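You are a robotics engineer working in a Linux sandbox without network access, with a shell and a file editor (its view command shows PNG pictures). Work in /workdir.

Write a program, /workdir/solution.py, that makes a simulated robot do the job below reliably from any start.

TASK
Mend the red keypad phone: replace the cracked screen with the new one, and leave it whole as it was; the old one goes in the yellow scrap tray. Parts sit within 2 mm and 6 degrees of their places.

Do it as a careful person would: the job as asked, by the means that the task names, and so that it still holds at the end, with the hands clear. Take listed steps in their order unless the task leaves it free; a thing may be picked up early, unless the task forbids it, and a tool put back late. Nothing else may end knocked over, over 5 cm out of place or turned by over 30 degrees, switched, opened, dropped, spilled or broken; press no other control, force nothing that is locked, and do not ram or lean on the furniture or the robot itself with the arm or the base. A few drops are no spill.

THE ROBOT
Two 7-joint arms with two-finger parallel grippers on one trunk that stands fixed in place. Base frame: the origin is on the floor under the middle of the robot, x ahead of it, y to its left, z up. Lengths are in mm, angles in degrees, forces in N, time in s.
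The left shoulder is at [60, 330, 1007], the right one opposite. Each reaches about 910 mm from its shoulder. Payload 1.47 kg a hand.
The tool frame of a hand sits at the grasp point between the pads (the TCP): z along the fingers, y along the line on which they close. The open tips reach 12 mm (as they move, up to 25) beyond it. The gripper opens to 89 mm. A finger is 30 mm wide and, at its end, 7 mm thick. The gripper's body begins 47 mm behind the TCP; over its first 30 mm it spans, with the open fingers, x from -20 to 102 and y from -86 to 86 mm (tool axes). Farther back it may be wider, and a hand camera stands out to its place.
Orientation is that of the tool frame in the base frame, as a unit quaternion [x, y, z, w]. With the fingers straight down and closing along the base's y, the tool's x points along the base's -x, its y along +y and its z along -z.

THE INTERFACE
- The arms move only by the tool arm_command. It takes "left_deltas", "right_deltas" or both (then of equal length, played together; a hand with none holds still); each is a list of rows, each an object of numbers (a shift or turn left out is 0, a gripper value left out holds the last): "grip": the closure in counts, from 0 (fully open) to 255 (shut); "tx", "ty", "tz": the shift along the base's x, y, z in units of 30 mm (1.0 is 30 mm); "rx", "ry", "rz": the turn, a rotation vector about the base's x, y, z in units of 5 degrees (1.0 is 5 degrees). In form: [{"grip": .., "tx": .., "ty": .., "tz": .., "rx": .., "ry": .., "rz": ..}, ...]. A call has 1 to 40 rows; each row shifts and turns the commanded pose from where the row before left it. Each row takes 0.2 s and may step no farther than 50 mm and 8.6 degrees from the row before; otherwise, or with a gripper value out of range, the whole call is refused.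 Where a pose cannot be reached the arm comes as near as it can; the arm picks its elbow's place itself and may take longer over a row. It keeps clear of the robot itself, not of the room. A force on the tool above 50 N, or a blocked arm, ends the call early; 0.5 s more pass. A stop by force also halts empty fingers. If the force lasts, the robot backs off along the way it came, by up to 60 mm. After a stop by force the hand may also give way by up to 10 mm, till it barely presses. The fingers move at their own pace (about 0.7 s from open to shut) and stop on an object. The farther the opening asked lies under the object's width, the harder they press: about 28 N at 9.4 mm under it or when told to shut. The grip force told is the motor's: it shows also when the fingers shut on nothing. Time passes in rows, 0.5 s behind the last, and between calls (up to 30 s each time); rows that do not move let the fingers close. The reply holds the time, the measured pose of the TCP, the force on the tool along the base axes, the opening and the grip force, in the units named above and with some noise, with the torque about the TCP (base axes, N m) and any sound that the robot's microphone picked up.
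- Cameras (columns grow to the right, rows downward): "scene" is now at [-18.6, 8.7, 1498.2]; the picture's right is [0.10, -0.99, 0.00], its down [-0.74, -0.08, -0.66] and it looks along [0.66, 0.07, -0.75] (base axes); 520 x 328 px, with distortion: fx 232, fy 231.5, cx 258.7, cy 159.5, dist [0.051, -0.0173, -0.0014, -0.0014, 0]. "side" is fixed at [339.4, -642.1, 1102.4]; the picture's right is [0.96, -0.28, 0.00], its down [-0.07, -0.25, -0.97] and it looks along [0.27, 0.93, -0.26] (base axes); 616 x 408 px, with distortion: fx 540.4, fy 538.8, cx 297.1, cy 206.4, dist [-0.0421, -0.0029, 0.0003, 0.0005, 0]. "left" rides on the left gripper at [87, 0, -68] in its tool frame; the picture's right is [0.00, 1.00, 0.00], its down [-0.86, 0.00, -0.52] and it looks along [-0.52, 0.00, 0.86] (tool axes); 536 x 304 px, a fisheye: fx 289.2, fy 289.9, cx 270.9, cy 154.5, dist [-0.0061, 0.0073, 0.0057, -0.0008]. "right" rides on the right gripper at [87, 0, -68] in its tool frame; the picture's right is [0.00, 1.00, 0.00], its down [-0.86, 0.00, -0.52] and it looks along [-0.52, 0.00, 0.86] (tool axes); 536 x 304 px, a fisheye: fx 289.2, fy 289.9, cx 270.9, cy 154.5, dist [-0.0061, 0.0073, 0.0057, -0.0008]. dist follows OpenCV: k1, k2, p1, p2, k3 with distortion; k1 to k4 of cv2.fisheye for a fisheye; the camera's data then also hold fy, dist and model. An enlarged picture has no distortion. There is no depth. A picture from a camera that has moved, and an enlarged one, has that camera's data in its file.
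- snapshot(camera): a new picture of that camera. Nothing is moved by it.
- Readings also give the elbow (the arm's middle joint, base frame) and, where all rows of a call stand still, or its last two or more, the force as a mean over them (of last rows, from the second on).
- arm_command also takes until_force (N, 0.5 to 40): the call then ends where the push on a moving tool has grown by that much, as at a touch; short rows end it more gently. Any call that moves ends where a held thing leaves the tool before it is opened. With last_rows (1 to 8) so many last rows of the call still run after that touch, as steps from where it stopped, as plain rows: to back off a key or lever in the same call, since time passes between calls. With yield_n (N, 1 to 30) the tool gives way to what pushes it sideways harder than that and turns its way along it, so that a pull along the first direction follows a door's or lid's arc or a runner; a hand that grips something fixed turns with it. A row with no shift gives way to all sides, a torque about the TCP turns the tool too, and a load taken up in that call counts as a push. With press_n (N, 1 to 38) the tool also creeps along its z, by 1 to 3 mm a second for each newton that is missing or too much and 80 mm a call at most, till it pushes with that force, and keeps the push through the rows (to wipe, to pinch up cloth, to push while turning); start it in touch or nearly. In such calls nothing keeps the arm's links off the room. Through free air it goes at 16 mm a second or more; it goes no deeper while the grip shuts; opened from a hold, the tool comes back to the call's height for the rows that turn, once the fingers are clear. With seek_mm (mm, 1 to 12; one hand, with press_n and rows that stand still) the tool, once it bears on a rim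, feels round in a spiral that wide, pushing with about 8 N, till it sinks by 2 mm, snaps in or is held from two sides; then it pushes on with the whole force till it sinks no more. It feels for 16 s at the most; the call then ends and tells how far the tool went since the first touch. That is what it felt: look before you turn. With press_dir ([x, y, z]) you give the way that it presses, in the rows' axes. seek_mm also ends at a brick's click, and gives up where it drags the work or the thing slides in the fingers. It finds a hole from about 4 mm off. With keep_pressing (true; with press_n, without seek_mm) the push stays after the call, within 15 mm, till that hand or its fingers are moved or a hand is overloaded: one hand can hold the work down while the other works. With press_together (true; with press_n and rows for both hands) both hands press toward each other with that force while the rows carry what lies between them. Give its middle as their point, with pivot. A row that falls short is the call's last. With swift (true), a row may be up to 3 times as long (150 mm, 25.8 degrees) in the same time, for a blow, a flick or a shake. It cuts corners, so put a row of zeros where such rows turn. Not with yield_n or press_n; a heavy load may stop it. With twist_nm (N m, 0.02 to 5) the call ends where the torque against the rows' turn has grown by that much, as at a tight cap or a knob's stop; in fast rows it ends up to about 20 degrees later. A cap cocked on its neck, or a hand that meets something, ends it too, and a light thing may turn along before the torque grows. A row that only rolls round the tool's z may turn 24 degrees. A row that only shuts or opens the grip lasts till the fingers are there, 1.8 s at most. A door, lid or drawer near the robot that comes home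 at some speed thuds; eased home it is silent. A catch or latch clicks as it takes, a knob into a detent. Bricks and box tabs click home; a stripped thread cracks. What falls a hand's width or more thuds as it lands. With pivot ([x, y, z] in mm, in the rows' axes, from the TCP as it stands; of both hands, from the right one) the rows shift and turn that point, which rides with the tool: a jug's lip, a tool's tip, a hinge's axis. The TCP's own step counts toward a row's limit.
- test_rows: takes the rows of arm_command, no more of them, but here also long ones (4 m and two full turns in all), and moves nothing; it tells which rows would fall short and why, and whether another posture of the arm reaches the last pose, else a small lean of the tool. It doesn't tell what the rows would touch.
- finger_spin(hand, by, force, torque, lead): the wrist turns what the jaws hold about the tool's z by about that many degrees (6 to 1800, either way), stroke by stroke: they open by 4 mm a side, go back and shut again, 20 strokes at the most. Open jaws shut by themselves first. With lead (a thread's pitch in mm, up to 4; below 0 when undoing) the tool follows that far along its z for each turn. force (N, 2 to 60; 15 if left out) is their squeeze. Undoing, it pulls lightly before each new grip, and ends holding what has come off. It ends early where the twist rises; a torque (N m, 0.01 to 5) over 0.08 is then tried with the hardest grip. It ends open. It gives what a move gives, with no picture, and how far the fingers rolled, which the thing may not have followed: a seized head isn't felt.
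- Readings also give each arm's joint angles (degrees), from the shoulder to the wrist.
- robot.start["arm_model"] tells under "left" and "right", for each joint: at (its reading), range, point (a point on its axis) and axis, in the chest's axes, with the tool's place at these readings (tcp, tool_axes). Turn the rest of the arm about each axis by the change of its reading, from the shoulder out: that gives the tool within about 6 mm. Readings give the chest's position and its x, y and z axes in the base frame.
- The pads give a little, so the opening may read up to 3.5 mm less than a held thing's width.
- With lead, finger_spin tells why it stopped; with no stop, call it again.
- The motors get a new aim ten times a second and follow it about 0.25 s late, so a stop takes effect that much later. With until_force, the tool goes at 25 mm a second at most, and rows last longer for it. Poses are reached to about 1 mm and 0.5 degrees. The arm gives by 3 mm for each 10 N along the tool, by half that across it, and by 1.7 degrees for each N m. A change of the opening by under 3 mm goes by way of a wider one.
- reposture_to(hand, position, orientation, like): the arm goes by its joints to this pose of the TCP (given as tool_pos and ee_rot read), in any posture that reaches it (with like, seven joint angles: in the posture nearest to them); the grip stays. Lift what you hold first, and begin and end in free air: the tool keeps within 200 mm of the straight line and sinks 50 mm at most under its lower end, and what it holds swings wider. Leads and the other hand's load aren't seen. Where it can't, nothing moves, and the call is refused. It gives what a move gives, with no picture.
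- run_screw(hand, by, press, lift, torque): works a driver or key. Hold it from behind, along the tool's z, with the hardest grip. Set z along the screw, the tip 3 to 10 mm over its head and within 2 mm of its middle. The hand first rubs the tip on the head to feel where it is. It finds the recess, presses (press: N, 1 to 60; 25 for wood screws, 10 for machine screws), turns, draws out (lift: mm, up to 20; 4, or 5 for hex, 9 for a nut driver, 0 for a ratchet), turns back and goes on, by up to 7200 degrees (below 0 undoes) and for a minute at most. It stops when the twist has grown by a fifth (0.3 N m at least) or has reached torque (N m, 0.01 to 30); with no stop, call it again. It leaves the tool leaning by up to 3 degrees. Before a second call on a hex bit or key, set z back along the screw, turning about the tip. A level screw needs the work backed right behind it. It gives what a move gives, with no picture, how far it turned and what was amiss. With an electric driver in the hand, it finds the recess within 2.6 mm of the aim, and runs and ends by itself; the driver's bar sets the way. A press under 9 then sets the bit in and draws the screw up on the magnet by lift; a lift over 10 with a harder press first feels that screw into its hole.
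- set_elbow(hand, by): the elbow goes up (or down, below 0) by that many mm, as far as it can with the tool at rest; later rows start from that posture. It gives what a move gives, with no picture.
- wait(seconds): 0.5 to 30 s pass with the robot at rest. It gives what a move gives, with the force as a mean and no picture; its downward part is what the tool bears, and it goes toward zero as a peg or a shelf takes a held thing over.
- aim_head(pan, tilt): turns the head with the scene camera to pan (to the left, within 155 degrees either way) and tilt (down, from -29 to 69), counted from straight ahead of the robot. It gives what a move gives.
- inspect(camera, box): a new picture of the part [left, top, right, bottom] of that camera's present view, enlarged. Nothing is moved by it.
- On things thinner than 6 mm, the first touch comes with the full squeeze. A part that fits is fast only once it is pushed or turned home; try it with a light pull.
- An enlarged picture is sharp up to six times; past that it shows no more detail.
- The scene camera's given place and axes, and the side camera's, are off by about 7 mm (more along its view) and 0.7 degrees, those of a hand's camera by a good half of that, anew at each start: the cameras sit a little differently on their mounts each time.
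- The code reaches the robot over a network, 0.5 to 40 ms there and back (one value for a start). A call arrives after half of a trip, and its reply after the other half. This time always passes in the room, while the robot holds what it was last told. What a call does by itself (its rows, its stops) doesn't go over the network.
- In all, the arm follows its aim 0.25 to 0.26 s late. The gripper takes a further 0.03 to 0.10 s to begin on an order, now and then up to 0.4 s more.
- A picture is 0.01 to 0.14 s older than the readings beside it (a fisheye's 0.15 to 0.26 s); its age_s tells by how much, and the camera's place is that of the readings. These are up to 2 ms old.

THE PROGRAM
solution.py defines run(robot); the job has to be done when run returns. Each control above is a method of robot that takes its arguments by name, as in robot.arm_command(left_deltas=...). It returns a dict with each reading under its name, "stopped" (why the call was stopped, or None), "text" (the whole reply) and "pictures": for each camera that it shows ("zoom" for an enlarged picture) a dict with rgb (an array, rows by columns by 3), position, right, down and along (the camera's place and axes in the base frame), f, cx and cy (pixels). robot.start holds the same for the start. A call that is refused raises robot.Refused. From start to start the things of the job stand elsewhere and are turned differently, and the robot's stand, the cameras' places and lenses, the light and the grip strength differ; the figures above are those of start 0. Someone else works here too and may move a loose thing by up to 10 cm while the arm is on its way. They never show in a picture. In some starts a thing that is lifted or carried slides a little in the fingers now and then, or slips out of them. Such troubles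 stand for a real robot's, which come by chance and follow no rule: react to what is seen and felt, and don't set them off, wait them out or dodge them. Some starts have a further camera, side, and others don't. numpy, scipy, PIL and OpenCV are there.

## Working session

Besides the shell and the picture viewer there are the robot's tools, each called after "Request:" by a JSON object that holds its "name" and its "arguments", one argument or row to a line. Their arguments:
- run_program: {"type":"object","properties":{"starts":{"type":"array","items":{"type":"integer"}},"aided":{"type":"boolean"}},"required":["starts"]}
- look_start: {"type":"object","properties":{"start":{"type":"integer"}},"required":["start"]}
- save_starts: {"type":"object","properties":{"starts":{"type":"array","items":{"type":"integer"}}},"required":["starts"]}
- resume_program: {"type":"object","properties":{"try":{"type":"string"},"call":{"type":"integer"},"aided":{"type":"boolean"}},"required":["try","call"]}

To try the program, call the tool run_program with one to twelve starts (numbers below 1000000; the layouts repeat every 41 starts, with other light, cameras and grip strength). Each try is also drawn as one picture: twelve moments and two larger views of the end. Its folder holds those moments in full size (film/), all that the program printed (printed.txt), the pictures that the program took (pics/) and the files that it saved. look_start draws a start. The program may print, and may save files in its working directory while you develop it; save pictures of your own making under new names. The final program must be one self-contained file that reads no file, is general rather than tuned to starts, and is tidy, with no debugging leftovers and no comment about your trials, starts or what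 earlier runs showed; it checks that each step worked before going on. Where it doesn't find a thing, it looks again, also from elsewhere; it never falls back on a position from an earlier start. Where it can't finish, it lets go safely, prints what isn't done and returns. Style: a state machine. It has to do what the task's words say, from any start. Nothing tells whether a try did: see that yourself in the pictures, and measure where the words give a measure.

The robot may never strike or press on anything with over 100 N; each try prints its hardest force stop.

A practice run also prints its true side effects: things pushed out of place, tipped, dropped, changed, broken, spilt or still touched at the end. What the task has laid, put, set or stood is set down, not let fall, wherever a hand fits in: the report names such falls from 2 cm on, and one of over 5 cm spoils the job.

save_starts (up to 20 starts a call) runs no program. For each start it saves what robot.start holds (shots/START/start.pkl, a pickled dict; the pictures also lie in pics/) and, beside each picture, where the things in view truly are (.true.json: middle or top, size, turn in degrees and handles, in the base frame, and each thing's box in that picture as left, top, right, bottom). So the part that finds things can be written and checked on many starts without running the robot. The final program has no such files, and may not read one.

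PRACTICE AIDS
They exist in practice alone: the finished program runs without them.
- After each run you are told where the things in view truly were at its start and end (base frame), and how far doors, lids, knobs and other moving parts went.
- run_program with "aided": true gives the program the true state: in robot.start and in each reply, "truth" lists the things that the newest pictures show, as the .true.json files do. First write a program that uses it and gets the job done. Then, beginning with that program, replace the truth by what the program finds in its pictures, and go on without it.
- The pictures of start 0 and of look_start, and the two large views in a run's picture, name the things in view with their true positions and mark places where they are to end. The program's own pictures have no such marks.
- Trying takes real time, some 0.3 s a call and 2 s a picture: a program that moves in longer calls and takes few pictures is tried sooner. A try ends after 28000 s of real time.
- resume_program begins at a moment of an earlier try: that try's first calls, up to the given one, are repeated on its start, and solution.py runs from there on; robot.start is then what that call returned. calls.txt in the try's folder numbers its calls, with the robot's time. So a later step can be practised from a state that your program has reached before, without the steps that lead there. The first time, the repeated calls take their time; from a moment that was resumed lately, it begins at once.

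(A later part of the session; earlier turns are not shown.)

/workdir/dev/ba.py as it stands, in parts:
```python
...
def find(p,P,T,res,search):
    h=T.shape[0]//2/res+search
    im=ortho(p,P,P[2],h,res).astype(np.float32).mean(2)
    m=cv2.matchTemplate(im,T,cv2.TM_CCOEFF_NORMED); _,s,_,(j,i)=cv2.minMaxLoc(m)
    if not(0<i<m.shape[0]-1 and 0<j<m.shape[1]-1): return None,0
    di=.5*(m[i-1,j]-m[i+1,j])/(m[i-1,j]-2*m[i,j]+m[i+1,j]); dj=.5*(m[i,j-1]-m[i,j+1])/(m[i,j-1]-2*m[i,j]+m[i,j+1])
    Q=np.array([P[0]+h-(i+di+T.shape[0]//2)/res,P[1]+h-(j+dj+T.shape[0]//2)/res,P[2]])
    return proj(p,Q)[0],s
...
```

```bash
cd /workdir && cat > ins.py <<'E'
import sys,re,glob
part=sys.argv[1]; prev={'cover':'battery','battery':'inner frame','inner frame':'board','board':'new screen','new screen':'cracked screen'}[part]
for d in sorted(x for a in sys.argv[2:] for x in glob.glob('runs/%s*'%a)):
    T=open(d+'/printed.txt').read()
    k=T.find(prev+': in the ')
    if k<0: continue
    T=T[k:]; e=T.find(part+': in the phone'); T=T[:e]
    print('####',d); st=''
    for l in T.split('\n'):
        if l.startswith('=='): st=l.split()[1]
        if st=='insert':
            if 'aligned' in l: print('  ',l.strip())
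            elif '!' in l: print('       ',re.sub(r' w [\d.]+','',l.strip()[2:])[:110])
            elif 'hold [' in l: print('     hold',l.split('hold')[1].split(' w ')[0],'seat',l.split('seat')[1])
        if l and not l.startswith((' ','=')): print(l)
E
python3 ins.py cover 023 024_start1 024_start2 024_start4 024_start6 024_start8 024_start9 | cut -c1-150
```

```text
#### runs/023_start0
battery: in the phone
cover: slipped out of the fingers
     hold  [-0.41 -0.03  0.31 -0.04 -0.31  0.02] seat  [ 0.04 -0.35 23.   -0.08 -0.21 -0.04]
   aligned [-0.05 -0.19 -0.    0.04  0.2   0.04]
        t=577.0 [699.3 159.9 784.7] F [0.8, -0.6, -1.6] ['heard: snap', 'touch']
        t=578.1 [699.3 159.9 784.7] F [-0.1, 0.7, -0.8] ['touch']
     hold  [-0.32 -0.02  0.28 -0.05 -0.35  0.05] seat  [-0.16 -0.07 -0.22  0.07  0.03  0.03]
        t=581.8 [699.4 159.8 784.7] F [-0.7, 0.8, -1.3] ['touch']
        t=584.3 [699.4 159.9 784.7] F [-0.5, -1.2, 0.3] ['touch']
        t=585.6 [699.4 159.9 784.7] F [-0.4, -0.8, 0.2] ['touch']
        t=588.5 [699.4 159.9 784.7] F [-0.3, -1.1, 0.9] ['touch']
        t=590.8 [699.4 159.9 784.7] F [-0.5, -0.8, 1.0] ['touch']
#### runs/023_start12
battery: in the phone
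     hold  [ 0.08 -0.11 -0.38 -0.03 -0.01 -0.05] seat  [ 0.32 -0.08 21.82  0.08  0.07  0.05]
   aligned [-0.75  0.22  0.28 -0.32  0.01  0.39]
        t=554.1 [750.  260.  785.6] F [-3.4, 0.3, 0.6] ['heard: snap', 'touch']
        t=554.9 [749.9 260.  785.6] F [-0.4, 0.3, 0.2] ['touch']
     hold  [ 0.03 -0.11 -0.36 -0.02 -0.16 -0.04] seat  [-0.08 -0.12 -0.36  0.19 -0.47  0.17]
        t=558.4 [749.9 260.  785.6] F [-0.5, 0.9, 1.6] ['touch']
        t=561.0 [749.9 260.  785.6] F [0.3, 0.6, 0.5] ['touch']
        t=562.1 [749.9 260.  785.6] F [-0.4, -0.6, 0.1] ['touch']
        t=564.7 [749.9 260.  785.6] F [-0.4, -0.4, -0.4] ['touch']
        t=567.5 [749.9 260.  785.6] F [-0.3, -0.7, 1.1] ['touch']
#### runs/023_start5
battery: in the phone
     hold  [ 0.41  0.14  0.34  0.08 -0.    0.03] seat  [-0.06 -0.12 23.88 -0.    0.09 -0.3 ]
   aligned [ 0.28 -0.08 -0.68 -0.08 -0.11  0.23]
        t=503.4 [550.3 159.8 784.5] F [-0.2, 0.2, -2.1] ['heard: snap', 'touch']
        t=504.6 [550.3 159.9 784.5] F [-0.7, 0.6, 0.0] ['touch']
     hold  [0.5  0.14 0.3  0.09 0.22 0.04] seat  [-0.51  0.11 -0.36  0.06  0.23 -0.17]
        t=507.8 [550.3 159.9 784.5] F [0.9, 0.4, 0.5] ['touch']
        t=509.9 [550.3 159.9 784.5] F [1.1, 0.1, 1.0] ['touch']
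        t=511.4 [550.3 159.9 784.5] F [0.4, 0.2, -1.2] ['touch']
        t=513.5 [550.3 159.9 784.5] F [1.1, 0.3, 0.4] ['touch']
        t=515.2 [550.3 159.9 784.5] F [0.4, 0.5, 0.3] ['touch']
#### runs/024_start1
battery: in the phone
     hold  [ 0.21 -0.03 -1.03  0.01  0.69 -0.12] seat  [-0.29 -0.64 24.72  0.03 -0.06  0.03]
   aligned [-0.12  0.25  0.28 -0.12 -0.12 -0.01]
        t=536.8 [700.3 159.8 786.3] F [0.8, -0.8, -1.4] ['heard: snap', 'touch']
        t=538.1 [700.3 159.8 786.3] F [0.1, -0.1, 0.3] ['touch']
     hold  [ 0.26 -0.01 -1.08  0.02  0.83 -0.15] seat  [-0.3  -0.11 -0.04  0.05  0.06  0.01]
        t=541.7 [700.3 159.8 786.2] F [0.6, -0.3, 1.0] ['touch']
        t=544.1 [700.3 159.8 786.2] F [0.3, 0.2, 0.6] ['touch']
        t=546.2 [700.3 159.8 786.2] F [-0.8, 0.1, 0.1] ['touch']
        t=548.7 [700.3 159.8 786.2] F [0.0, -0.2, 0.3] ['touch']
        t=551.0 [700.3 159.8 786.2] F [-0.2, 0.6, 0.8] ['touch']
#### runs/024_start10
battery: in the phone
     hold  [-0.66 -0.09  0.41 -0.07  0.6  -0.08] seat  [ 0.3   0.69 23.46 -0.1  -0.06  0.11]
   aligned [ 0.17  0.26  0.65  0.07 -0.02 -0.12]
        t=613.5 [649.2 210.1 785.3] F [-0.5, 1.1, -1.5] ['heard: snap', 'touch']
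        t=614.7 [649.2 210.1 785.3] F [0.3, 1.0, 0.0] ['touch']
     hold  [-0.62 -0.11  0.35 -0.08  0.58 -0.09] seat  [-0.32  0.09  0.   -0.09 -0.09  0.1 ]
        t=618.2 [649.2 210.1 785.3] F [0.7, 0.8, 0.3] ['touch']
        t=620.5 [649.2 210.1 785.3] F [-0.6, 1.0, 0.7] ['touch']
        t=621.4 [649.2 210.1 785.3] F [-0.6, 0.0, 0.2] ['touch']
        t=622.7 [649.2 210.1 785.3] F [-0.6, 0.0, -0.4] ['touch']
        t=625.0 [649.2 210.1 785.3] F [0.2, 0.5, 0.6] ['touch']
#### runs/024_start13
battery: in the phone
     hold  [-0.25 -0.08  0.15 -0.1   0.22 -0.06] seat  [ 0.3  -0.18 21.34 -0.16  0.01 -0.03]
   aligned [-0.6  -0.8   0.35 -0.13  0.13  0.1 ]
        t=567.2 [549.2 160.7 793.7] F [0.5, -1.3, 0.9] ['touch']
        t=570.1 [549.6 159.8 784.9] F [1.8, -0.3, -2.5] ['heard: snap', 'touch']
        t=571.5 [549.6 159.8 784.9] F [-1.4, 0.4, -0.7] ['touch']
     hold  [-0.23 -0.09  0.08 -0.13  0.23 -0.05] seat  [-0.27 -0.16 -0.32  0.12  0.1  -0.04]
        t=574.9 [549.6 159.8 784.9] F [-0.1, 0.0, -0.1] ['touch']
        t=577.0 [549.6 159.8 784.9] F [-0.7, 0.2, 0.8] ['touch']
        t=578.2 [549.6 159.8 784.9] F [0.0, 0.9, -0.3] ['touch']
        t=580.0 [549.6 159.9 784.9] F [-0.5, -0.8, -0.2] ['touch']
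        t=582.0 [549.6 159.8 784.9] F [0.0, -0.6, 0.5] ['touch']
#### runs/024_start15
battery: in the phone
     hold  [-0.22  0.27 -0.83  0.05 -0.35  0.09] seat  [ 0.21  0.54 25.45 -0.13 -0.23  0.34]
   aligned [ 0.3  -0.01 -0.35 -0.05  0.12  0.27]
        t=533.8 [600.  259.5 794.5] F [-0.6, 0.3, 0.5] ['touch']
        t=535.0 [599.4 259.5 793.7] F [0.3, 0.4, -0.1] ['touch']
        t=537.5 [599.6 260.1 785.4] F [-1.3, 0.9, -0.8] ['heard: snap', 'touch']
        t=538.6 [599.6 260.  785.4] F [-0.6, 1.2, 0.4] ['touch']
     hold  [-0.11  0.26 -0.88  0.04 -0.4   0.09] seat  [-0.23  0.49 -0.8  -0.   -0.16 -0.1 ]
        t=542.0 [599.6 260.1 785.4] F [0.0, 0.0, -0.4] ['touch']
        t=544.4 [599.6 260.1 785.4] F [0.1, 0.3, 1.3] ['touch']
        t=546.2 [599.6 260.  785.4] F [-1.0, 0.7, -0.6] ['touch']
        t=548.2 [599.6 260.1 785.4] F [-0.6, 1.1, 0.5] ['touch']
        t=550.3 [599.6 260.1 785.4] F [-0.3, 0.4, 0.4] ['touch']
#### runs/024_start16
battery: in the phone
     hold  [ 0.06  0.05  0.35 -0.08  0.18  0.  ] seat  [-1.41 -1.03 24.75 -0.05 -0.22 -0.44]
   aligned [-0.31  0.01  0.15 -0.03  0.05 -0.08]
        t=665.4 [650.  160.  785.1] F [-0.9, 1.0, -0.8] ['heard: snap', 'touch']
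        t=666.6 [650.  160.  785.1] F [0.0, 2.0, -0.5] ['touch']
     hold  [ 0.1   0.07  0.3  -0.12  0.02 -0.02] seat  [-0.2   0.04 -0.2  -0.16 -0.34  0.02]
        t=669.8 [650.  160.  785.1] F [-0.4, 0.0, 0.2] ['touch']
        t=672.0 [650.  160.  785.1] F [-1.4, 1.3, -1.0] ['touch']
        t=673.1 [650.  160.  785.1] F [-0.5, 0.7, 0.5] ['touch']
        t=674.2 [650.  160.  785.1] F [-0.2, 1.1, -0.7] ['touch']
        t=675.7 [650.  160.  785.1] F [-3.0, 0.5, 1.5] ['touch']
#### runs/024_start2
battery: in the phone
     hold  [-0.06  0.06  0.43  0.04  0.23 -0.21] seat  [-1.19  0.09 25.81  0.21  0.06 -0.01]
   aligned [ 0.54  0.01 -0.71  0.07 -0.01  0.01]
        t=590.7 [600.1 259.8 784.5] F [0.2, -0.5, -2.2] ['heard: snap', 'touch']
        t=592.0 [600.1 259.8 784.5] F [-1.5, 0.5, 0.4] ['touch']
     hold  [ 0.08  0.04  0.4   0.07  0.06 -0.25] seat  [ 0.12  0.09 -0.32  0.25 -0.26 -0.  ]
        t=595.4 [600.2 259.9 784.4] F [-2.3, -0.5, -0.2] ['touch']
        t=597.4 [600.2 259.9 784.4] F [-2.8, -0.2, 0.5] ['touch']
        t=598.5 [600.2 259.9 784.4] F [-1.9, -0.5, 1.0] ['touch']
        t=600.1 [600.2 259.9 784.4] F [-0.8, 0.3, 0.8] ['touch']
        t=601.6 [600.1 259.9 784.4] F [-1.4, -1.1, 0.3] ['touch']
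#### runs/024_start4
battery: in the phone
     hold  [ 1.   -0.06  0.97 -0.02  0.59 -0.06] seat  [-1.1   1.21 24.3  -0.04  0.65  0.02]
   aligned [ 1.08  0.37  0.13  0.13 -0.02  0.02]
        t=545.2 [701.3 160.4 793. ] F [-0.9, 0.5, 0.5] ['touch']
        t=546.5 [701.2 160.4 792.8] F [0.6, 0.1, 1.1] ['touch']
     hold  [ 0.91 -0.05  1.02 -0.02  0.53 -0.07] seat  [ 0.06  0.44  8.74  0.01 -0.    0.12]
cover: did not go home
     hold  [ 0.88 -0.04  1.06 -0.03  0.44 -0.07] seat  [ 1.08  0.87 17.28  0.06 -0.18  0.06]
   aligned [ 0.2  -0.14  0.62  0.14  0.13  0.03]
        t=554.2 [700.7 159.7 792.5] F [-0.6, 0.7, 0.1] ['touch']
        t=555.4 [700.6 159.6 792. ] F [-0.5, -1.3, -0.4] ['touch']
     hold  [ 0.93 -0.04  1.02 -0.03  0.58 -0.08] seat  [-0.15 -0.09  7.34  0.14  0.23  0.05]
cover: did not go home
     hold  [ 0.88 -0.05  1.05 -0.04  0.48 -0.07] seat  [ 0.66 -0.24 18.66  0.06 -0.15  0.03]
   aligned [ 0.09  0.26 -0.26  0.04  0.1   0.03]
        t=563.3 [701.4 160.7 793.1] F [-0.4, 0.1, 0.2] ['touch']
        t=564.7 [701.3 160.7 793. ] F [-0.1, -0.1, 0.8] ['touch']
     hold  [ 0.88 -0.04  1.07 -0.03  0.54 -0.08] seat  [ 0.47  1.1   9.09 -0.09  0.06  0.18]
cover: did not go home
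     hold  [ 0.87 -0.04  1.06 -0.04  0.45 -0.06] seat  [ 0.89  0.68 16.08  0.08 -0.17  0.05]
   aligned [ 0.21 -0.05 -0.18  0.04  0.12  0.02]
        t=573.3 [700.5 159.9 792.2] F [-0.6, 0.1, -0.1] ['touch']
        t=574.4 [700.8 159.9 791.5] F [-0.9, -0.4, 0.4] ['touch']
        t=575.6 [701.3 160.2 790.3] F [0.3, -0.7, -0.2] ['touch']
        t=577.8 [700.6 160.1 783.6] F [-0.3, -0.3, -0.8] ['heard: snap', 'touch']
        t=579.3 [700.6 160.1 783.6] F [-1.0, -0.8, -0.1] ['touch']
     hold  [ 0.92 -0.05  1.03 -0.04  0.53 -0.07] seat  [-0.51  0.15 -0.45  0.02  0.14  0.07]
        t=582.9 [700.6 160.1 783.6] F [-0.3, -0.3, 0.0] ['touch']
        t=585.2 [700.6 160.1 783.6] F [-0.8, -0.2, 1.9] ['touch']
        t=586.5 [700.6 160.1 783.6] F [0.4, 0.0, 0.3] ['touch']
        t=588.7 [700.6 160.1 783.6] F [-0.3, -0.7, 0.3] ['touch']
        t=590.5 [700.6 160.1 783.6] F [0.0, 0.2, 0.8] ['touch']
#### runs/024_start6
battery: in the phone
     hold  [ 0.94  0.01 -0.53 -0.01  0.4  -0.04] seat  [-0.13  0.   24.03 -0.07 -0.17 -0.23]
   aligned [ 0.29 -0.04 -0.03 -0.1   0.06  0.3 ]
        t=560.9 [701.5 209.7 786.9] F [-0.3, -0.3, 0.3] ['touch']
        t=562.4 [701.3 209.7 785.9] F [-0.1, 1.2, 0.4] ['touch']
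        t=563.5 [701.2 209.8 785.8] F [-0.7, 0.0, 1.1] ['touch']
     hold  [ 1.    0.01 -0.61 -0.03  0.48 -0.05] seat  [ 0.09  0.05  0.55  0.05 -0.11  0.36]
        t=567.2 [700.9 209.9 784.7] F [0.6, -0.4, -0.1] ['heard: snap', 'touch']
        t=569.5 [700.9 209.9 784.7] F [-0.2, 1.0, 0.3] ['touch']
        t=570.6 [700.9 209.9 784.7] F [0.4, 0.2, 0.2] ['touch']
        t=573.0 [700.9 209.9 784.7] F [-0.1, -0.4, 1.4] ['touch']
        t=575.1 [700.9 209.9 784.7] F [-0.7, 0.1, 1.3] ['touch']
#### runs/024_start8
battery: in the phone
     hold  [ 0.88  0.28  1.07  0.14  0.43 -0.04] seat  [ 0.07  1.89 23.36 -0.27  0.13 -0.12]
   aligned [-0.48 -0.01  0.44 -0.02  0.14  0.14]
        t=628.5 [700.7 209.9 783.8] F [0.1, -0.2, -2.2] ['heard: snap', 'touch']
        t=629.9 [700.7 209.9 783.7] F [1.0, -0.2, 0.6] ['touch']
     hold  [ 0.9   0.31  1.06  0.15  0.52 -0.06] seat  [-0.33  0.41 -0.35 -0.06  0.07 -0.09]
        t=633.4 [700.7 209.9 783.7] F [1.4, -0.5, 0.2] ['touch']
        t=635.7 [700.7 209.9 783.7] F [1.0, 0.6, 0.1] ['touch']
        t=638.0 [700.7 209.9 783.7] F [0.2, 1.0, -0.4] ['touch']
        t=640.6 [700.7 209.9 783.7] F [1.3, -0.1, 0.1] ['touch']
        t=642.9 [700.7 209.9 783.7] F [2.2, 0.8, 0.6] ['touch']
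#### runs/024_start9
battery: in the phone
     hold  [-0.34 -0.28  0.49  0.02  0.38 -0.18] seat  [-0.22 -0.04 23.24 -0.07 -0.28  0.02]
   aligned [-0.34  0.01 -0.14 -0.13 -0.16 -0.04]
        t=553.6 [599.8 159.7 785.1] F [0.1, -0.3, 0.8] ['heard: snap', 'touch']
        t=554.7 [599.9 159.7 785.1] F [-0.9, -1.0, -0.2] ['touch']
     hold  [-0.28 -0.29  0.47  0.03  0.42 -0.19] seat  [ 0.21 -0.29 -0.09 -0.16 -0.01  0.03]
        t=558.2 [599.9 159.7 785.1] F [-1.3, -0.3, 0.9] ['touch']
        t=560.4 [599.9 159.7 785. ] F [-0.7, 0.3, 0.5] ['touch']
        t=561.9 [599.9 159.7 785. ] F [-1.3, 0.6, -0.4] ['touch']
        t=563.9 [599.9 159.8 785. ] F [-1.1, 0.5, 0.2] ['touch']
        t=565.9 [599.9 159.8 785. ] F [0.0, 0.6, -0.1] ['touch']
```

```bash
cd /workdir && python3 ins.py battery 024_start8 024_start13 024_start3 024_start1 024_start2 024_start9| cut -c1-150; python3 ins.py board 024_start4 | cut -c1-150;  python3 ins.py "inner frame" 024_start8 024_start13 | cut -c1-150
```

```text
#### runs/024_start1
inner frame: in the phone
     hold  [-0.27  0.02 -0.19 -0.01  0.19  0.11] seat  [-0.06 -0.31 13.85  0.    0.05 -0.27]
   aligned [-0.34  0.11  0.05  0.01  0.16 -0.  ]
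        t=483.2 [685.5 160.3 795.8] F [-0.3, -0.7, -0.2] ['touch']
        t=484.4 [685.4 160.3 795.8] F [0.3, -0.2, 0.3] ['touch']
     hold  [-0.28  0.02 -0.18 -0.    0.18  0.09] seat  [-0.54  0.32  0.07  0.04 -0.2   0.04]
#### runs/024_start10
inner frame: in the phone
     hold  [ 0.15 -0.02  0.06 -0.15  0.18 -0.1 ] seat  [ 0.21 -0.51 13.41 -0.01 -0.32 -0.23]
   aligned [-0.33  0.11 -0.41  0.04 -0.18 -0.32]
        t=568.8 [636.4 209.9 795.9] F [0.0, 0.2, 0.8] ['touch']
        t=570.1 [635.9 209.7 795.9] F [-0.9, 1.6, 1.0] ['touch']
     hold  [ 0.19 -0.02  0.   -0.2   0.16 -0.11] seat  [-0.38 -0.26 -0.05 -0.11  0.01 -0.23]
#### runs/024_start13
inner frame: in the phone
     hold  [-0.41  0.14  1.2   0.03 -0.21  0.16] seat  [ 0.06 -0.08 11.7  -0.17 -0.    0.31]
   aligned [-0.24 -0.39 -0.4   0.19 -0.02 -0.01]
        t=489.7 [536.2 160.4 795.8] F [-1.2, 0.9, 0.6] ['touch']
        t=490.8 [536.1 160.4 795.8] F [-0.7, 0.2, 0.1] ['touch']
     hold  [-0.38  0.16  1.15  0.05 -0.22  0.13] seat  [ 0.44  0.48  1.34 -0.32 -0.01 -0.02]
battery: did not go home
     hold  [-0.41  0.16  1.19  0.07 -0.21  0.12] seat  [-0.68  0.65  9.69  0.09  0.09 -0.01]
   aligned [-0.24  0.19 -0.39 -0.3   0.1   0.04]
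        t=500.8 [536.1 160.2 795.7] F [0.4, 0.1, 0.5] ['touch']
        t=502.0 [536.1 160.1 795.7] F [1.1, 0.3, 0.6] ['touch']
     hold  [-0.41  0.15  1.2   0.08 -0.21  0.09] seat  [ 0.49  0.26  1.3  -0.1  -0.07  0.04]
battery: did not go home
     hold  [-0.38  0.17  1.15  0.08 -0.22  0.08] seat  [-0.35  0.48 10.45 -0.1  -0.03 -0.  ]
   aligned [-0.37 -0.23  0.06 -0.08  0.1  -0.04]
        t=512.5 [536.2 159.9 795.6] F [-0.6, -0.6, 0.1] ['touch']
        t=513.7 [536.1 159.9 795.6] F [0.2, -0.4, 0.7] ['touch']
     hold  [-0.42  0.14  1.21  0.09 -0.2   0.06] seat  [ 0.6   0.05  1.21 -0.12 -0.05 -0.03]
#### runs/024_start13
inner frame: in the phone
     hold  [-0.41  0.14  1.2   0.03 -0.21  0.16] seat  [ 0.06 -0.08 11.7  -0.17 -0.    0.31]
   aligned [-0.24 -0.39 -0.4   0.19 -0.02 -0.01]
        t=489.7 [536.2 160.4 795.8] F [-1.2, 0.9, 0.6] ['touch']
        t=490.8 [536.1 160.4 795.8] F [-0.7, 0.2, 0.1] ['touch']
     hold  [-0.38  0.16  1.15  0.05 -0.22  0.13] seat  [ 0.44  0.48  1.34 -0.32 -0.01 -0.02]
battery: did not go home
     hold  [-0.41  0.16  1.19  0.07 -0.21  0.12] seat  [-0.68  0.65  9.69  0.09  0.09 -0.01]
   aligned [-0.24  0.19 -0.39 -0.3   0.1   0.04]
        t=500.8 [536.1 160.2 795.7] F [0.4, 0.1, 0.5] ['touch']
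        t=502.0 [536.1 160.1 795.7] F [1.1, 0.3, 0.6] ['touch']
     hold  [-0.41  0.15  1.2   0.08 -0.21  0.09] seat  [ 0.49  0.26  1.3  -0.1  -0.07  0.04]
battery: did not go home
     hold  [-0.38  0.17  1.15  0.08 -0.22  0.08] seat  [-0.35  0.48 10.45 -0.1  -0.03 -0.  ]
   aligned [-0.37 -0.23  0.06 -0.08  0.1  -0.04]
        t=512.5 [536.2 159.9 795.6] F [-0.6, -0.6, 0.1] ['touch']
        t=513.7 [536.1 159.9 795.6] F [0.2, -0.4, 0.7] ['touch']
     hold  [-0.42  0.14  1.21  0.09 -0.2   0.06] seat  [ 0.6   0.05  1.21 -0.12 -0.05 -0.03]
#### runs/024_start15
inner frame: in the phone
     hold  [ 0.6  -0.07 -0.48 -0.04 -0.2   0.  ] seat  [-0.84 -0.75 11.9  -0.05  0.04 -0.05]
   aligned [ 0.18  0.03 -0.2   0.04 -0.14  0.12]
        t=482.3 [587.2 259.3 795.7] F [0.1, 0.5, 0.1] ['touch']
        t=483.3 [587.2 259.3 795.7] F [0.0, -0.2, 0.3] ['touch']
     hold  [ 0.62 -0.06 -0.52 -0.05 -0.22  0.  ] seat  [ 0.55 -0.64 -0.44 -0.04  0.03 -0.03]
#### runs/024_start16
inner frame: in the phone
     hold  [-1.07 -0.08  0.17 -0.11  0.08  0.04] seat  [-0.4   0.17 10.18  0.01 -0.42 -0.13]
   aligned [ 0.21 -0.17  0.23 -0.12  0.15 -0.23]
        t=614.6 [635.5 159.9 795.7] F [0.3, 0.2, 0.6] ['touch']
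        t=615.8 [635.5 159.8 795.7] F [-0.4, 0.5, 0.0] ['touch']
     hold  [-1.07 -0.11  0.21 -0.14  0.08  0.04] seat  [ 0.43 -0.29  0.02 -0.06 -0.25 -0.29]
#### runs/024_start2
inner frame: in the phone
     hold  [ 0.32 -0.13 -0.48  0.04 -0.1   0.22] seat  [ 0.94 -0.2  13.    0.19  0.02 -0.07]
   aligned [-0.24  0.59 -0.3  -0.04 -0.48  0.16]
        t=538.1 [585.7 259.9 795.8] F [0.2, -0.9, 0.6] ['touch']
        t=539.5 [585.8 259.9 795.6] F [0.0, -0.5, -0.3] ['touch']
     hold  [ 0.29 -0.13 -0.43  0.08 -0.09  0.19] seat  [-0.29 -0.12 -0.35  0.15 -0.04 -0.13]
#### runs/024_start3
inner frame: in the phone
battery: slipped out of the fingers
     hold  [ 0.7   0.   -1.63  0.09 -0.12 -0.09] seat  [-1.14 -0.61 13.06  0.08 -0.18  0.22]
   aligned [ 0.97  0.25  0.04  0.03  0.   -0.29]
        t=626.3 [686.7 259.2 796.7] F [-0.2, -0.6, 0.1] ['touch']
        t=627.5 [686.5 260.2 796.9] F [0.5, -0.2, 1.3] ['touch']
     hold  [ 0.68  0.02 -1.65  0.1  -0.1  -0.08] seat  [-0.15 -0.11 -0.07  0.04 -0.13 -0.11]
#### runs/024_start8
inner frame: in the phone
     hold  [ 0.68  0.19  1.35 -0.04 -0.04  0.01] seat  [ 0.45 -0.41 11.34 -0.06 -0.07  0.  ]
   aligned [ 0.22  0.18 -0.15  0.04  0.04  0.1 ]
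        t=482.0 [686.9 209.6 795.7] F [0.2, 0.9, 0.2] ['touch']
        t=483.3 [687.1 209.6 795.6] F [0.0, -0.5, 0.3] ['touch']
     hold  [ 0.67  0.18  1.37 -0.05 -0.04  0.  ] seat  [ 0.36 -0.    1.66 -0.02 -0.06 -0.01]
battery: did not go home
     hold  [ 0.67  0.18  1.37 -0.06 -0.04 -0.  ] seat  [ 1.06  0.59  9.36 -0.03 -0.06 -0.  ]
   aligned [-0.17 -0.2   0.34  0.06 -0.08  0.1 ]
        t=489.8 [687.1 209.8 795.7] F [-0.7, 0.2, 0.4] ['touch']
        t=491.1 [687.1 209.8 795.6] F [-0.2, -0.3, -0.6] ['touch']
     hold  [ 0.67  0.17  1.37 -0.07 -0.04 -0.  ] seat  [ 0.37  0.18  1.66 -0.03 -0.08 -0.02]
battery: did not go home
     hold  [ 0.67  0.17  1.37 -0.08 -0.04 -0.01] seat  [ 0.16  0.09  9.36 -0.03 -0.05 -0.02]
   aligned [-0.37 -0.8   0.54  0.08 -0.08 -0.01]
        t=501.4 [687.  209.9 795.8] F [0.1, 0.1, -0.1] ['touch']
        t=502.7 [687.  209.9 795.7] F [0.5, 0.2, 0.7] ['touch']
     hold  [ 0.62  0.14  1.47 -0.08 -0.03 -0.  ] seat  [ 0.3   0.25  1.86 -0.02 -0.04 -0.01]
battery: did not go home
     hold  [ 0.69  0.17  1.35 -0.08 -0.04 -0.01] seat  [-0.16  0.69  9.74 -0.02 -0.06 -0.  ]
   aligned [ 0.02  0.2   0.45  0.08 -0.08 -0.  ]
        t=512.9 [686.9 209.8 795.8] F [-1.0, -0.2, 0.0] ['touch']
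        t=514.2 [687.  209.7 795.7] F [0.2, 0.1, 0.6] ['touch']
     hold  [ 0.69  0.17  1.36 -0.08 -0.05 -0.01] seat  [ 0.25  0.18  1.75 -0.04 -0.07 -0.  ]
battery: did not go home
     hold  [ 0.67  0.17  1.37 -0.08 -0.03 -0.01] seat  [-0.85  0.18  9.46 -0.04 -0.03  0.  ]
inner frame: in the phone
     hold  [ 0.28  0.23  0.36  0.11  0.07 -0.08] seat  [ 0.33 -1.97 11.95 -0.06 -0.02  0.13]
   aligned [ 0.42 -0.56  0.05  0.01 -0.07 -0.05]
        t=578.6 [686.2 209.4 795.8] F [0.6, 0.1, 0.2] ['touch']
        t=579.7 [686.6 209.5 795.8] F [0.2, -0.2, 0.3] ['touch']
     hold  [ 0.31  0.25  0.29  0.14  0.06 -0.07] seat  [ 0.22 -0.17  0.68 -0.11 -0.04 -0.38]
#### runs/024_start9
inner frame: in the phone
     hold  [ 0.25 -0.11 -0.09 -0.02 -0.51  0.12] seat  [ 0.47  0.45 13.55 -0.01  0.01  0.  ]
   aligned [ 0.28 -0.15  0.14 -0.1  -0.29  0.01]
        t=503.6 [586.5 159.7 796.1] F [0.7, 0.5, 0.8] ['touch']
        t=504.8 [586.3 159.8 795.9] F [-0.6, 0.1, 1.4] ['touch']
     hold  [ 0.26 -0.11 -0.09 -0.01 -0.51  0.12] seat  [ 0.07  0.06 -0.14  0.   -0.02 -0.01]
#### runs/024_start4
new screen: in the phone
     hold  [-0.72 -0.12 -0.54 -0.   -0.03 -0.1 ] seat  [-3.11  1.18  9.72 -0.18  0.01  0.  ]
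   aligned [ 0.7  -0.97  0.97 -0.23 -0.08 -0.06]
        t=370.0 [707.1 158.4 791.5] F [-0.7, 0.0, -0.2] ['touch']
        t=371.2 [706.9 158.3 791.3] F [-0.8, 0.6, 0.3] ['touch']
     hold  [-0.7  -0.11 -0.54 -0.02 -0.04 -0.09] seat  [ 0.47 -0.    2.42 -0.17  0.02  0.01]
board: did not go home
     hold  [-0.71 -0.13 -0.54 -0.01 -0.04 -0.09] seat  [ 1.88 -0.12 10.92 -0.17  0.01  0.02]
   aligned [ 0.08  0.14  0.08 -0.22 -0.07  0.05]
        t=380.2 [705.8 158.2 788.9] F [-0.9, -0.1, 1.3] ['touch']
        t=381.4 [705.9 158.2 788.9] F [-0.3, 0.4, 0.0] ['touch']
     hold  [-0.69 -0.13 -0.54 -0.02 -0.04 -0.09] seat  [-0.54  0.07 -0.17 -0.18  0.03  0.04]
#### runs/024_start13
board: in the phone
     hold  [ 0.79  0.06 -0.87 -0.14  0.44 -0.01] seat  [-0.64 -1.16 17.62  0.   -0.01 -0.11]
   aligned [0.06 0.17 0.08 0.02 0.02 0.17]
        t=433.2 [550.5 160.1 785.7] F [0.6, 2.2, -2.0] ['heard: snap', 'touch']
        t=434.5 [550.5 160.1 785.7] F [0.1, 0.9, -0.2] ['touch']
     hold  [ 0.83  0.06 -0.92 -0.18  0.46 -0.02] seat  [-0.37  0.1  -0.02 -0.07 -0.01 -0.06]
        t=438.2 [550.5 160.  785.6] F [0.7, 1.5, 1.0] ['touch']
        t=440.1 [550.5 160.  785.6] F [0.6, 1.4, 0.5] ['touch']
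        t=441.6 [550.5 160.  785.6] F [0.0, 2.1, -0.3] ['touch']
        t=443.6 [550.5 160.  785.6] F [0.4, 1.4, 0.8] ['touch']
        t=445.7 [550.5 160.  785.6] F [0.0, 0.7, 0.1] ['touch']
#### runs/024_start8
board: in the phone
     hold  [ 0.22  0.05  1.12 -0.17  0.24  0.09] seat  [ 0.84 -0.88 18.52  0.09  0.1  -0.28]
   aligned [-0.01 -0.08 -0.22  0.17 -0.12 -0.22]
        t=422.9 [700.6 210.  788. ] F [0.3, -0.1, 0.5] ['touch']
        t=424.7 [700.4 210.  784.6] F [0.3, -0.8, 0.2] ['touch']
        t=426.1 [700.4 210.1 784.6] F [0.2, -0.2, 1.0] ['touch']
     hold  [ 0.23  0.05  1.09 -0.19  0.26  0.08] seat  [ 0.15  0.2   1.08 -0.37 -0.17  0.11]
        t=429.9 [700.1 210.  783.6] F [0.4, 0.6, 1.3] ['heard: snap', 'touch']
        t=432.6 [700.1 210.  783.6] F [0.3, -0.7, -0.2] ['touch']
        t=434.8 [700.1 210.  783.6] F [1.2, -0.6, -0.8] ['touch']
        t=437.3 [700.1 210.  783.6] F [0.3, 0.3, 1.1] ['touch']
        t=439.4 [700.1 210.  783.6] F [0.7, -0.1, 0.1] ['touch']
```

```bash
cd /workdir && awk '/cracked screen: in the tray/{f=1} /board: in the phone/{f=0} f' runs/024_start16/printed.txt | cut -c1-200 | head -150
```

```text
cracked screen: in the tray
== look t=274 elbow_y<=293 [48.3, 5.6, -30.4, 90.3, -0.1, 75.3, 18.5]
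== search t=274 elbow_y<=-1000000000 [48.3, 5.6, -30.4, 90.3, -0.1, 75.3, 18.5]
    scan find_tray scrap tray 0.60 [657.18  39.59 740.3 ] r[ 0.    0.   84.04]
    scan search new screen 0.92 [510.04  37.53 765.3 ] r[ -0.    -0.   -29.96]
    scan locate new screen 0.91 [504.98  33.1  754.3 ] r[  0.     0.   -29.96]
    scan locate new screen 0.90 [503.77  32.97 748.3 ] r[  0.     0.   -29.96]
    fit locate 1 [57] [503.84  32.77 748.62] r[ -0.66  -1.07 -31.33] d [ 0.17 -0.14  0.32 -0.36 -1.19 -1.37]
    fit locate 2 [57, 58] [504.08  32.86 749.75] r[  0.49  -0.64 -31.44] d [ 0.18  0.2   1.13  0.98  0.72 -0.12]
== judge t=287 elbow_y<=293 [57.0, 6.6, -27.1, 135.1, -1.7, 31.9, 31.8]
    pose [504.08  32.86 749.75] r[  0.49  -0.64 -31.44] seat [-169.26 -127.01   -6.55    0.49   -0.64  -31.48]
    truth new screen [503.0, 33.0, 751.0] -122.0 0
== grasp t=287 elbow_y<=-1000000000 [57.0, 6.6, -27.1, 135.1, -1.7, 31.9, 31.8]
    fit grasp 3 [57, 58, 59] [503.91  32.86 749.54] r[  0.21  -0.12 -31.46] d [-0.15 -0.09 -0.21 -0.41  0.42 -0.02]
    aligned [-0.07 -0.29  0.62  0.17  0.11 -0.  ]
    fit grasp 1 [60] [504.21  32.98 749.06] r[  0.47   0.01 -31.52] d [ 0.2   0.26 -0.48  0.21  0.19 -0.06]
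    opening 34 -> w 43.7 gf 24.2 [504.3  32.  778.8]
== lift t=305 elbow_y<=275 [31.9, 28.5, -2.6, 112.0, 23.7, 42.6, -109.8]
    fit check_hold 1 [61] [502.95  33.23 771.05] r[  1.62  -0.55 -31.4 ] d [ 0.08  0.28 -2.58  1.29 -0.23 -0.03]
    hold [ 0.28 -0.04 -2.6  -0.21  1.29 -0.09] w 43.7 gf 24.1 seat [-170.38 -126.64   14.75    1.62   -0.55  -31.44]
== insert t=308 elbow_y<=236 [31.9, 25.7, -2.9, 112.1, 22.6, 45.1, -108.4]
    fit check_hold 1 [62] [671.81 161.56 774.98] r[ 0.24 -0.46 -0.11] d [ 0.02  0.14 -0.26  0.17 -0.22 -0.04]
    hold [ 0.4  -0.14 -2.84 -0.42  1.47 -0.19] w 43.7 gf 23.7 seat [-1.45  1.58 18.68  0.24 -0.46 -0.15]
    aligned [-0.16  0.29 -0.34 -0.16 -0.13  0.15]
      ! t=316.3 [673.1 160.6 786.5] F [0.2, 0.8, 0.7] w 43.7 ['touch']
      ! t=317.6 [673.1 160.6 786.5] F [0.1, 0.2, 0.8] w 43.7 ['touch']
    feel 10.3 F2.5 went 6.4 True
    fit check_hold 1 [63] [672.92 160.68 756.23] r[ 0.1  -0.1  -0.18] d [-0.   -0.01  0.05 -0.01 -0.18 -0.04]
    hold [ 0.38 -0.23 -2.79 -0.58  1.45 -0.28] w 43.7 gf 24.2 seat [-0.33  0.71 -0.07  0.1  -0.1  -0.21]
== release t=319 elbow_y<=264 [18.6, 43.4, -10.0, 86.6, 29.8, 51.7, -97.6]
== look t=321 elbow_y<=264 [18.6, 42.3, -10.2, 86.5, 29.3, 52.7, -97.0]
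    scan locate new screen 0.89 [672.85 159.82 756.23] r[ 0.    0.   -0.19]
    scan locate new screen 0.87 [672.89 159.85 756.23] r[ 0.    0.   -0.19]
    fit locate 1 [64] [672.97 159.72 756.09] r[-0.57 -0.93  0.11] d [ 0.08 -0.13 -0.14 -0.57 -0.93  0.3 ]
    fit locate 2 [64, 65] [673.27 160.02 757.27] r[ 0.12 -1.26 -0.11] d [ 0.32  0.29  1.18  0.69 -0.33 -0.22]
== judge t=329 elbow_y<=266 [53.8, 34.0, -37.7, 101.6, 23.7, 43.2, 6.6]
    pose [673.27 160.02 757.27] r[ 0.12 -1.26 -0.11] seat [ 0.02  0.04  0.97  0.12 -1.26 -0.14]
    truth new screen [672.0, 160.0, 759.0] -90.0 0
== grasp t=329 elbow_y<=-1000000000 [53.8, 34.0, -37.7, 101.6, 23.7, 43.2, 6.6]
    fit grasp 3 [64, 65, 66] [673.02 160.01 756.82] r[ 0.   -0.2  -0.11] d [-0.26 -0.02 -0.44 -0.12  1.06 -0.  ]
    aligned [ 0.8  -0.    0.22  0.04  0.04  0.2 ]
    fit grasp 1 [67] [672.51 160.3  756.15] r[ 0.24 -0.01 -0.09] d [-0.51  0.29 -0.67  0.24  0.18  0.02]
    opening 34 -> w 44.1 gf 25.9 [672.4 159.4 784.1]
== lift t=346 elbow_y<=266 [18.2, 42.9, -8.6, 87.8, 27.4, 49.5, -96.3]
    fit check_hold 1 [68] [673.44 160.11 772.92] r[ 0.91 -0.24 -0.35] d [ 0.26  0.68 -0.9   1.    0.12 -0.02]
    hold [ 0.41  0.32 -0.84  0.12  1.    0.01] w 44.1 gf 26.6 seat [ 0.19  0.13 16.62  0.91 -0.24 -0.39]
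== insert t=349 elbow_y<=266 [18.2, 41.3, -8.8, 87.5, 26.6, 51.3, -95.4]
    fit check_hold 1 [69] [673.14 159.44 773.55] r[-0.04 -0.13  0.1 ] d [ 0.03 -0.05  0.05 -0.1   0.07  0.  ]
    hold [ 0.4   0.38 -0.79  0.19  0.9   0.03] w 44.1 gf 25.9 seat [-0.11 -0.54 17.25 -0.04 -0.13  0.07]
    aligned [ 0.14 -0.52 -0.43 -0.49  0.12  0.29]
      ! t=358.9 [673.7 159.4 784.4] F [-0.1, 0.9, 0.6] w 44.1 ['touch']
      ! t=360.2 [673.3 159.2 784.3] F [-0.9, 1.0, 1.0] w 44.1 ['touch']
    feel 10.5 F2.5 went 6.8 True
    fit check_hold 1 [70] [673.85 159.86 755.98] r[ 0.04  0.25 -0.21] d [-0.03  0.01  0.03  0.08  0.06  0.03]
    hold [ 0.37  0.37 -0.77  0.24  0.98  0.08] w 44.1 gf 25.7 seat [ 0.59 -0.12 -0.32  0.04  0.25 -0.25]
== release t=361 elbow_y<=272 [17.1, 43.2, -7.7, 87.1, 27.6, 50.1, -96.5]
== look t=364 elbow_y<=268 [17.2, 41.9, -7.8, 87.3, 27.1, 51.2, -95.9]
    scan locate new screen 0.90 [674.06 159.61 755.98] r[ 0.    0.   -0.25]
    scan locate new screen 0.90 [674.11 159.63 755.98] r[ 0.    0.   -0.25]
    fit locate 1 [71] [674.09 159.67 755.68] r[ 0.96 -0.15 -0.34] d [-0.02  0.05 -0.3   0.96 -0.15 -0.09]
    fit locate 2 [71, 72] [674.5  159.27 757.34] r[ 0.05 -1.19 -0.2 ] d [ 0.41 -0.37  1.67 -0.91 -1.04  0.15]
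== judge t=372 elbow_y<=270 [47.3, 29.8, -36.9, 107.2, 22.2, 40.2, -0.2]
    pose [674.5  159.27 757.34] r[ 0.05 -1.19 -0.2 ] seat [ 1.24 -0.71  1.04  0.05 -1.19 -0.23]
    truth new screen [674.0, 159.0, 759.0] -90.0 0
== grasp t=372 elbow_y<=-1000000000 [47.3, 29.8, -36.9, 107.2, 22.2, 40.2, -0.2]
    fit grasp 3 [71, 72, 73] [674.29 159.28 757.06] r[ 0.09 -0.3  -0.26] d [-0.22  0.01 -0.27  0.04  0.89 -0.07]
    aligned [-0.1   0.    0.53 -0.04  0.12  0.19]
    fit grasp 1 [74] [673.86 159.53 756.29] r[ 0.24 -0.05 -0.23] d [-0.43  0.25 -0.77  0.15  0.25  0.03]
    opening 34 -> w 43.9 gf 25.1 [673.3 157.7 784.9]
== lift t=388 elbow_y<=270 [17.3, 42.9, -7.3, 87.5, 26.1, 49.3, -95.0]
    fit check_hold 1 [75] [673.9  161.23 772.66] r[ 0.79 -0.19 -0.16] d [ 0.23  1.97 -1.77  0.84  0.14 -0.23]
    hold [ 1.96  0.3  -1.33  0.19  0.84 -0.18] w 43.9 gf 24.8 seat [ 0.65  1.25 16.36  0.79 -0.19 -0.2 ]
== insert t=391 elbow_y<=267 [17.2, 41.3, -7.5, 87.4, 25.4, 51.0, -94.3]
    fit check_hold 1 [76] [672.61 158.14 774.44] r[-0.1  -0.39  0.29] d [-0.01 -0.    0.01  0.07  0.08 -0.07]
    hold [ 1.92  0.33 -1.33  0.28  0.91 -0.23] w 43.9 gf 25.0 seat [-0.64 -1.84 18.14 -0.1  -0.39  0.25]
    aligned [ 0.11 -0.27  0.3   0.13  0.11  0.16]
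      ! t=398.6 [673.6 158.  786.1] F [0.6, -0.3, -0.9] w 43.9 ['touch']
      ! t=399.8 [673.7 159.  785.2] F [-0.3, 0.3, 0.6] w 43.9 ['touch']
    feel 9.7 F2.5 went 6.1 True
    fit check_hold 1 [77] [674.14 160.84 755.91] r[-0.1  -0.16 -0.08] d [-0.01  0.01 -0.02  0.03  0.06 -0.01]
    hold [ 1.92  0.35 -1.36  0.34  0.94 -0.22] w 43.9 gf 25.2 seat [ 0.88  0.86 -0.39 -0.1  -0.16 -0.12]
== release t=401 elbow_y<=270 [16.2, 42.7, -6.3, 87.9, 26.7, 49.0, -95.8]
== look t=403 elbow_y<=273 [16.2, 41.4, -6.4, 88.0, 26.2, 50.1, -95.2]
    scan locate new screen 0.89 [674.14 160.09 755.91] r[ 0.    0.   -0.09]
    scan locate new screen 0.87 [674.18 160.12 755.91] r[ 0.    0.   -0.09]
    fit locate 1 [78] [674.3  160.04 755.98] r[-0.46 -0.87  0.15] d [ 0.11 -0.08  0.07 -0.46 -0.87  0.24]
    fit locate 2 [78, 79] [674.33 160.21 756.56] r[ 0.47 -0.69 -0.1 ] d [ 0.05  0.17  0.58  0.93  0.18 -0.25]
== judge t=411 elbow_y<=273 [49.3, 32.4, -32.5, 101.5, 19.2, 42.4, 9.1]
    pose [674.33 160.21 756.56] r[ 0.47 -0.69 -0.1 ] seat [ 1.08  0.23  0.26  0.47 -0.69 -0.13]
    truth new screen [674.0, 160.0, 759.0] -90.0 0
new screen: in the phone
== look t=411 elbow_y<=-1000000000 [49.3, 32.4, -32.5, 101.5, 19.2, 42.4, 9.1]
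    scan locate board 0.95 [501.5  283.6  740.81] r[0. 0. 0.]
    scan locate board 0.94 [501.51 283.61 740.81] r[0. 0. 0.]
    fit locate 1 [80] [501.52 283.88 740.54] r[ 0.03  0.01 -0.01] d [ 0.01  0.27 -0.26  0.03  0.01 -0.02]
    fit locate 2 [80, 81] [501.43 283.88 740.62] r[-0.02 -0.03  0.01] d [-0.09  0.    0.07 -0.04 -0.04  0.03]
== judge t=420 elbow_y<=300 [54.8, 7.0, -38.2, 134.4, 6.7, 40.4, 11.7]
    pose [501.43 283.88 740.62] r[-0.02 -0.03  0.01] seat [-148.75  124.01  -21.68   -0.02   -0.03   -0.03]
    truth green keypad board [501.0, 284.0, 743.0] -90.0 0
== grasp t=420 elbow_y<=-1000000000 [54.8, 7.0, -38.2, 134.4, 6.7, 40.4, 11.7]
    opening 35 -> w 34.7 gf 0.1 [477.1 205.2 834. ]
    fit grasp 3 [80, 81, 82] [501.48 283.78 740.95] r[-0.03 -0.23 -0.01] d [ 0.05 -0.1   0.33 -0.01 -0.2  -0.02]
    aligned [ 0.26  0.2   0.73  0.26  0.11 -0.01]
    fit grasp 1 [83] [501.01 283.8  740.69] r[-0.06 -0.06  0.02] d [-0.47  0.02 -0.26 -0.03  0.17  0.03]
    opening 16 -> w 15.8 gf 0.1 [508.3 281.1 770.3]
board: the fingers did not take hold
== look t=436 elbow_y<=288 [45.6, 16.2, -38.9, 132.3, 16.9, 35.9, -6.0]
    scan locate board 0.94 [501.91 280.68 740.95] r[ 0.    0.   -0.01]
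    scan locate board 0.94 [501.92 280.71 740.95] r[ 0.    0.   -0.01]
    fit locate 1 [84] [501.82 280.98 740.47] r[ 0.04 -0.01  0.19] d [-0.09  0.27 -0.48  0.04 -0.01  0.19]
    fit locate 2 [84, 85] [501.9  281.01 741.  ] r[-0.04 -0.23  0.19] d [ 0.08  0.03  0.53 -0.08 -0.22  0.  ]
== judge t=442 elbow_y<=302 [54.0, 6.8, -37.1, 134.1, 6.1, 40.9, 12.6]
    pose [501.9  281.01 741.  ] r[-0.04 -0.23  0.19] seat [-148.28  121.14  -21.3    -0.04   -0.23    0.15]
    truth green keypad board [502.0, 281.0, 743.0] -90.0 0
== grasp t=442 elbow_y<=-1000000000 [54.0, 6.8, -37.1, 134.1, 6.1, 40.9, 12.6]
    fit grasp 3 [84, 85, 86] [501.87 281.03 740.96] r[-0.08 -0.15  0.2 ] d [-0.03  0.02 -0.05 -0.04  0.08  0.01]
    aligned [ 0.31  0.02 -0.06 -0.03 -0.15 -0.03]
    fit grasp 1 [87] [501.64 281.09 740.64] r[-0.07 -0.07  0.21] d [-0.24  0.06 -0.32  0.01  0.07  0.01]
    opening 16 -> w 26.1 gf 25.3 [513.6 279.5 767.2]
== lift t=456 elbow_y<=286 [42.1, 22.0, -34.7, 130.8, 23.2, 33.0, -10.2]
    fit check_hold 1 [88] [501.99 281.64 774.34] r[-0.09 -0.04  0.2 ] d [-0.1  -0.07  0.14  0.01  0.15 -0.02]
    hold [ 0.03 -0.08  0.11 -0.01  0.15 -0.02] w 26.1 gf 25.1 seat [-148.19  121.77   12.04   -0.09   -0.04    0.16]
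== set_down t=460 elbow_y<=265 [44.6, 16.8, -38.2, 130.7, 17.2, 37.3, -6.1]
    fit check_hold 1 [89] [501.88 353.34 773.64] r[-0.06 -0.04  0.19] d [-0.01 -0.02 -0.01  0.   -0.    0.  ]
    hold [ 0.03 -0.09  0.1  -0.01  0.15 -0.01] w 26.1 gf 25.5 seat [-148.25  193.47   11.34   -0.06   -0.04    0.15]
    feel 28.3 F3.5 went 28.3 False
      ! t=469.0 [514.8 350.8 767.5] F [1.4, 0.1, 0.7] w 26.1 ['touch']
      ! t=470.1 [514.8 350.8 767.5] F [-0.4, 0.6, -0.5] w 26.1 ['touch']
    feel 10.0 F2.5 went 4.6 True
== release t=470 elbow_y<=281 [35.6, 22.5, -37.1, 131.0, 25.0, 33.3, -20.5]
== look t=472 elbow_y<=270 [36.7, 20.6, -38.5, 131.1, 22.9, 34.7, -18.9]
    scan locate board 0.96 [502.64 352.47 740.88] r[0.   0.   0.22]
    scan locate board 0.94 [502.61 352.46 740.88] r[0.   0.   0.22]
    fit locate 1 [90] [502.6  352.72 740.61] r[0.02 0.   0.2 ] d [-0.01  0.25 -0.27  0.02  0.   -0.02]
    fit locate 2 [90, 91] [502.91 352.74 741.22] r[-0.05 -0.35  0.16] d [ 0.31  0.03  0.61 -0.08 -0.35 -0.03]
== judge t=479 elbow_y<=312 [48.0, 5.8, -40.3, 134.9, 5.4, 42.7, 3.4]
    pose [502.91 352.74 741.22] r[-0.05 -0.35  0.16] seat [-147.22  192.87  -21.08   -0.05   -0.35    0.13]
    truth green keypad board [503.0, 353.0, 743.0] -90.0 0
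== grasp t=479 elbow_y<=-1000000000 [48.0, 5.8, -40.3, 134.9, 5.4, 42.7, 3.4]
    fit grasp 3 [90, 91, 92] [502.91 352.72 741.23] r[-0.08 -0.33  0.19] d [ 0.   -0.02  0.02 -0.03  0.02  0.02]
    aligned [-0.32  0.19  0.53  0.08  0.12 -0.16]
    fit grasp 1 [93] [502.68 352.55 740.61] r[-0.05 -0.09  0.19] d [-0.24 -0.17 -0.62  0.03  0.24  0.  ]
    opening 16 -> w 26.2 gf 24.9 [509.2 350.1 767.5]
== lift t=493 elbow_y<=303 [36.2, 21.3, -37.4, 132.6, 24.5, 32.0, -20.0]
    fit check_hold 1 [94] [502.8  352.57 774.64] r[-0.06 -0.01  0.42] d [-0.02 -0.1  -0.13 -0.1   0.68  0.06]
    hold [-0.3  -0.05 -0.2   0.1   0.68  0.06] w 26.2 gf 25.3 seat [-147.34  192.7    12.34   -0.06   -0.01    0.38]
== insert t=497 elbow_y<=284 [39.2, 15.8, -41.5, 132.6, 17.7, 36.2, -15.2]
    fit check_hold 1 [95] [650.41 160.17 773.95] r[-0.03 -0.4  -0.02] d [ 0.03 -0.01  0.05 -0.09 -0.02 -0.  ]
    hold [-0.32 -0.02 -0.15  0.19  0.65  0.06] w 26.2 gf 25.2 seat [ 0.16  0.21 11.65 -0.03 -0.4  -0.06]
    aligned [0.26 0.19 0.4  0.04 0.26 0.09]
```

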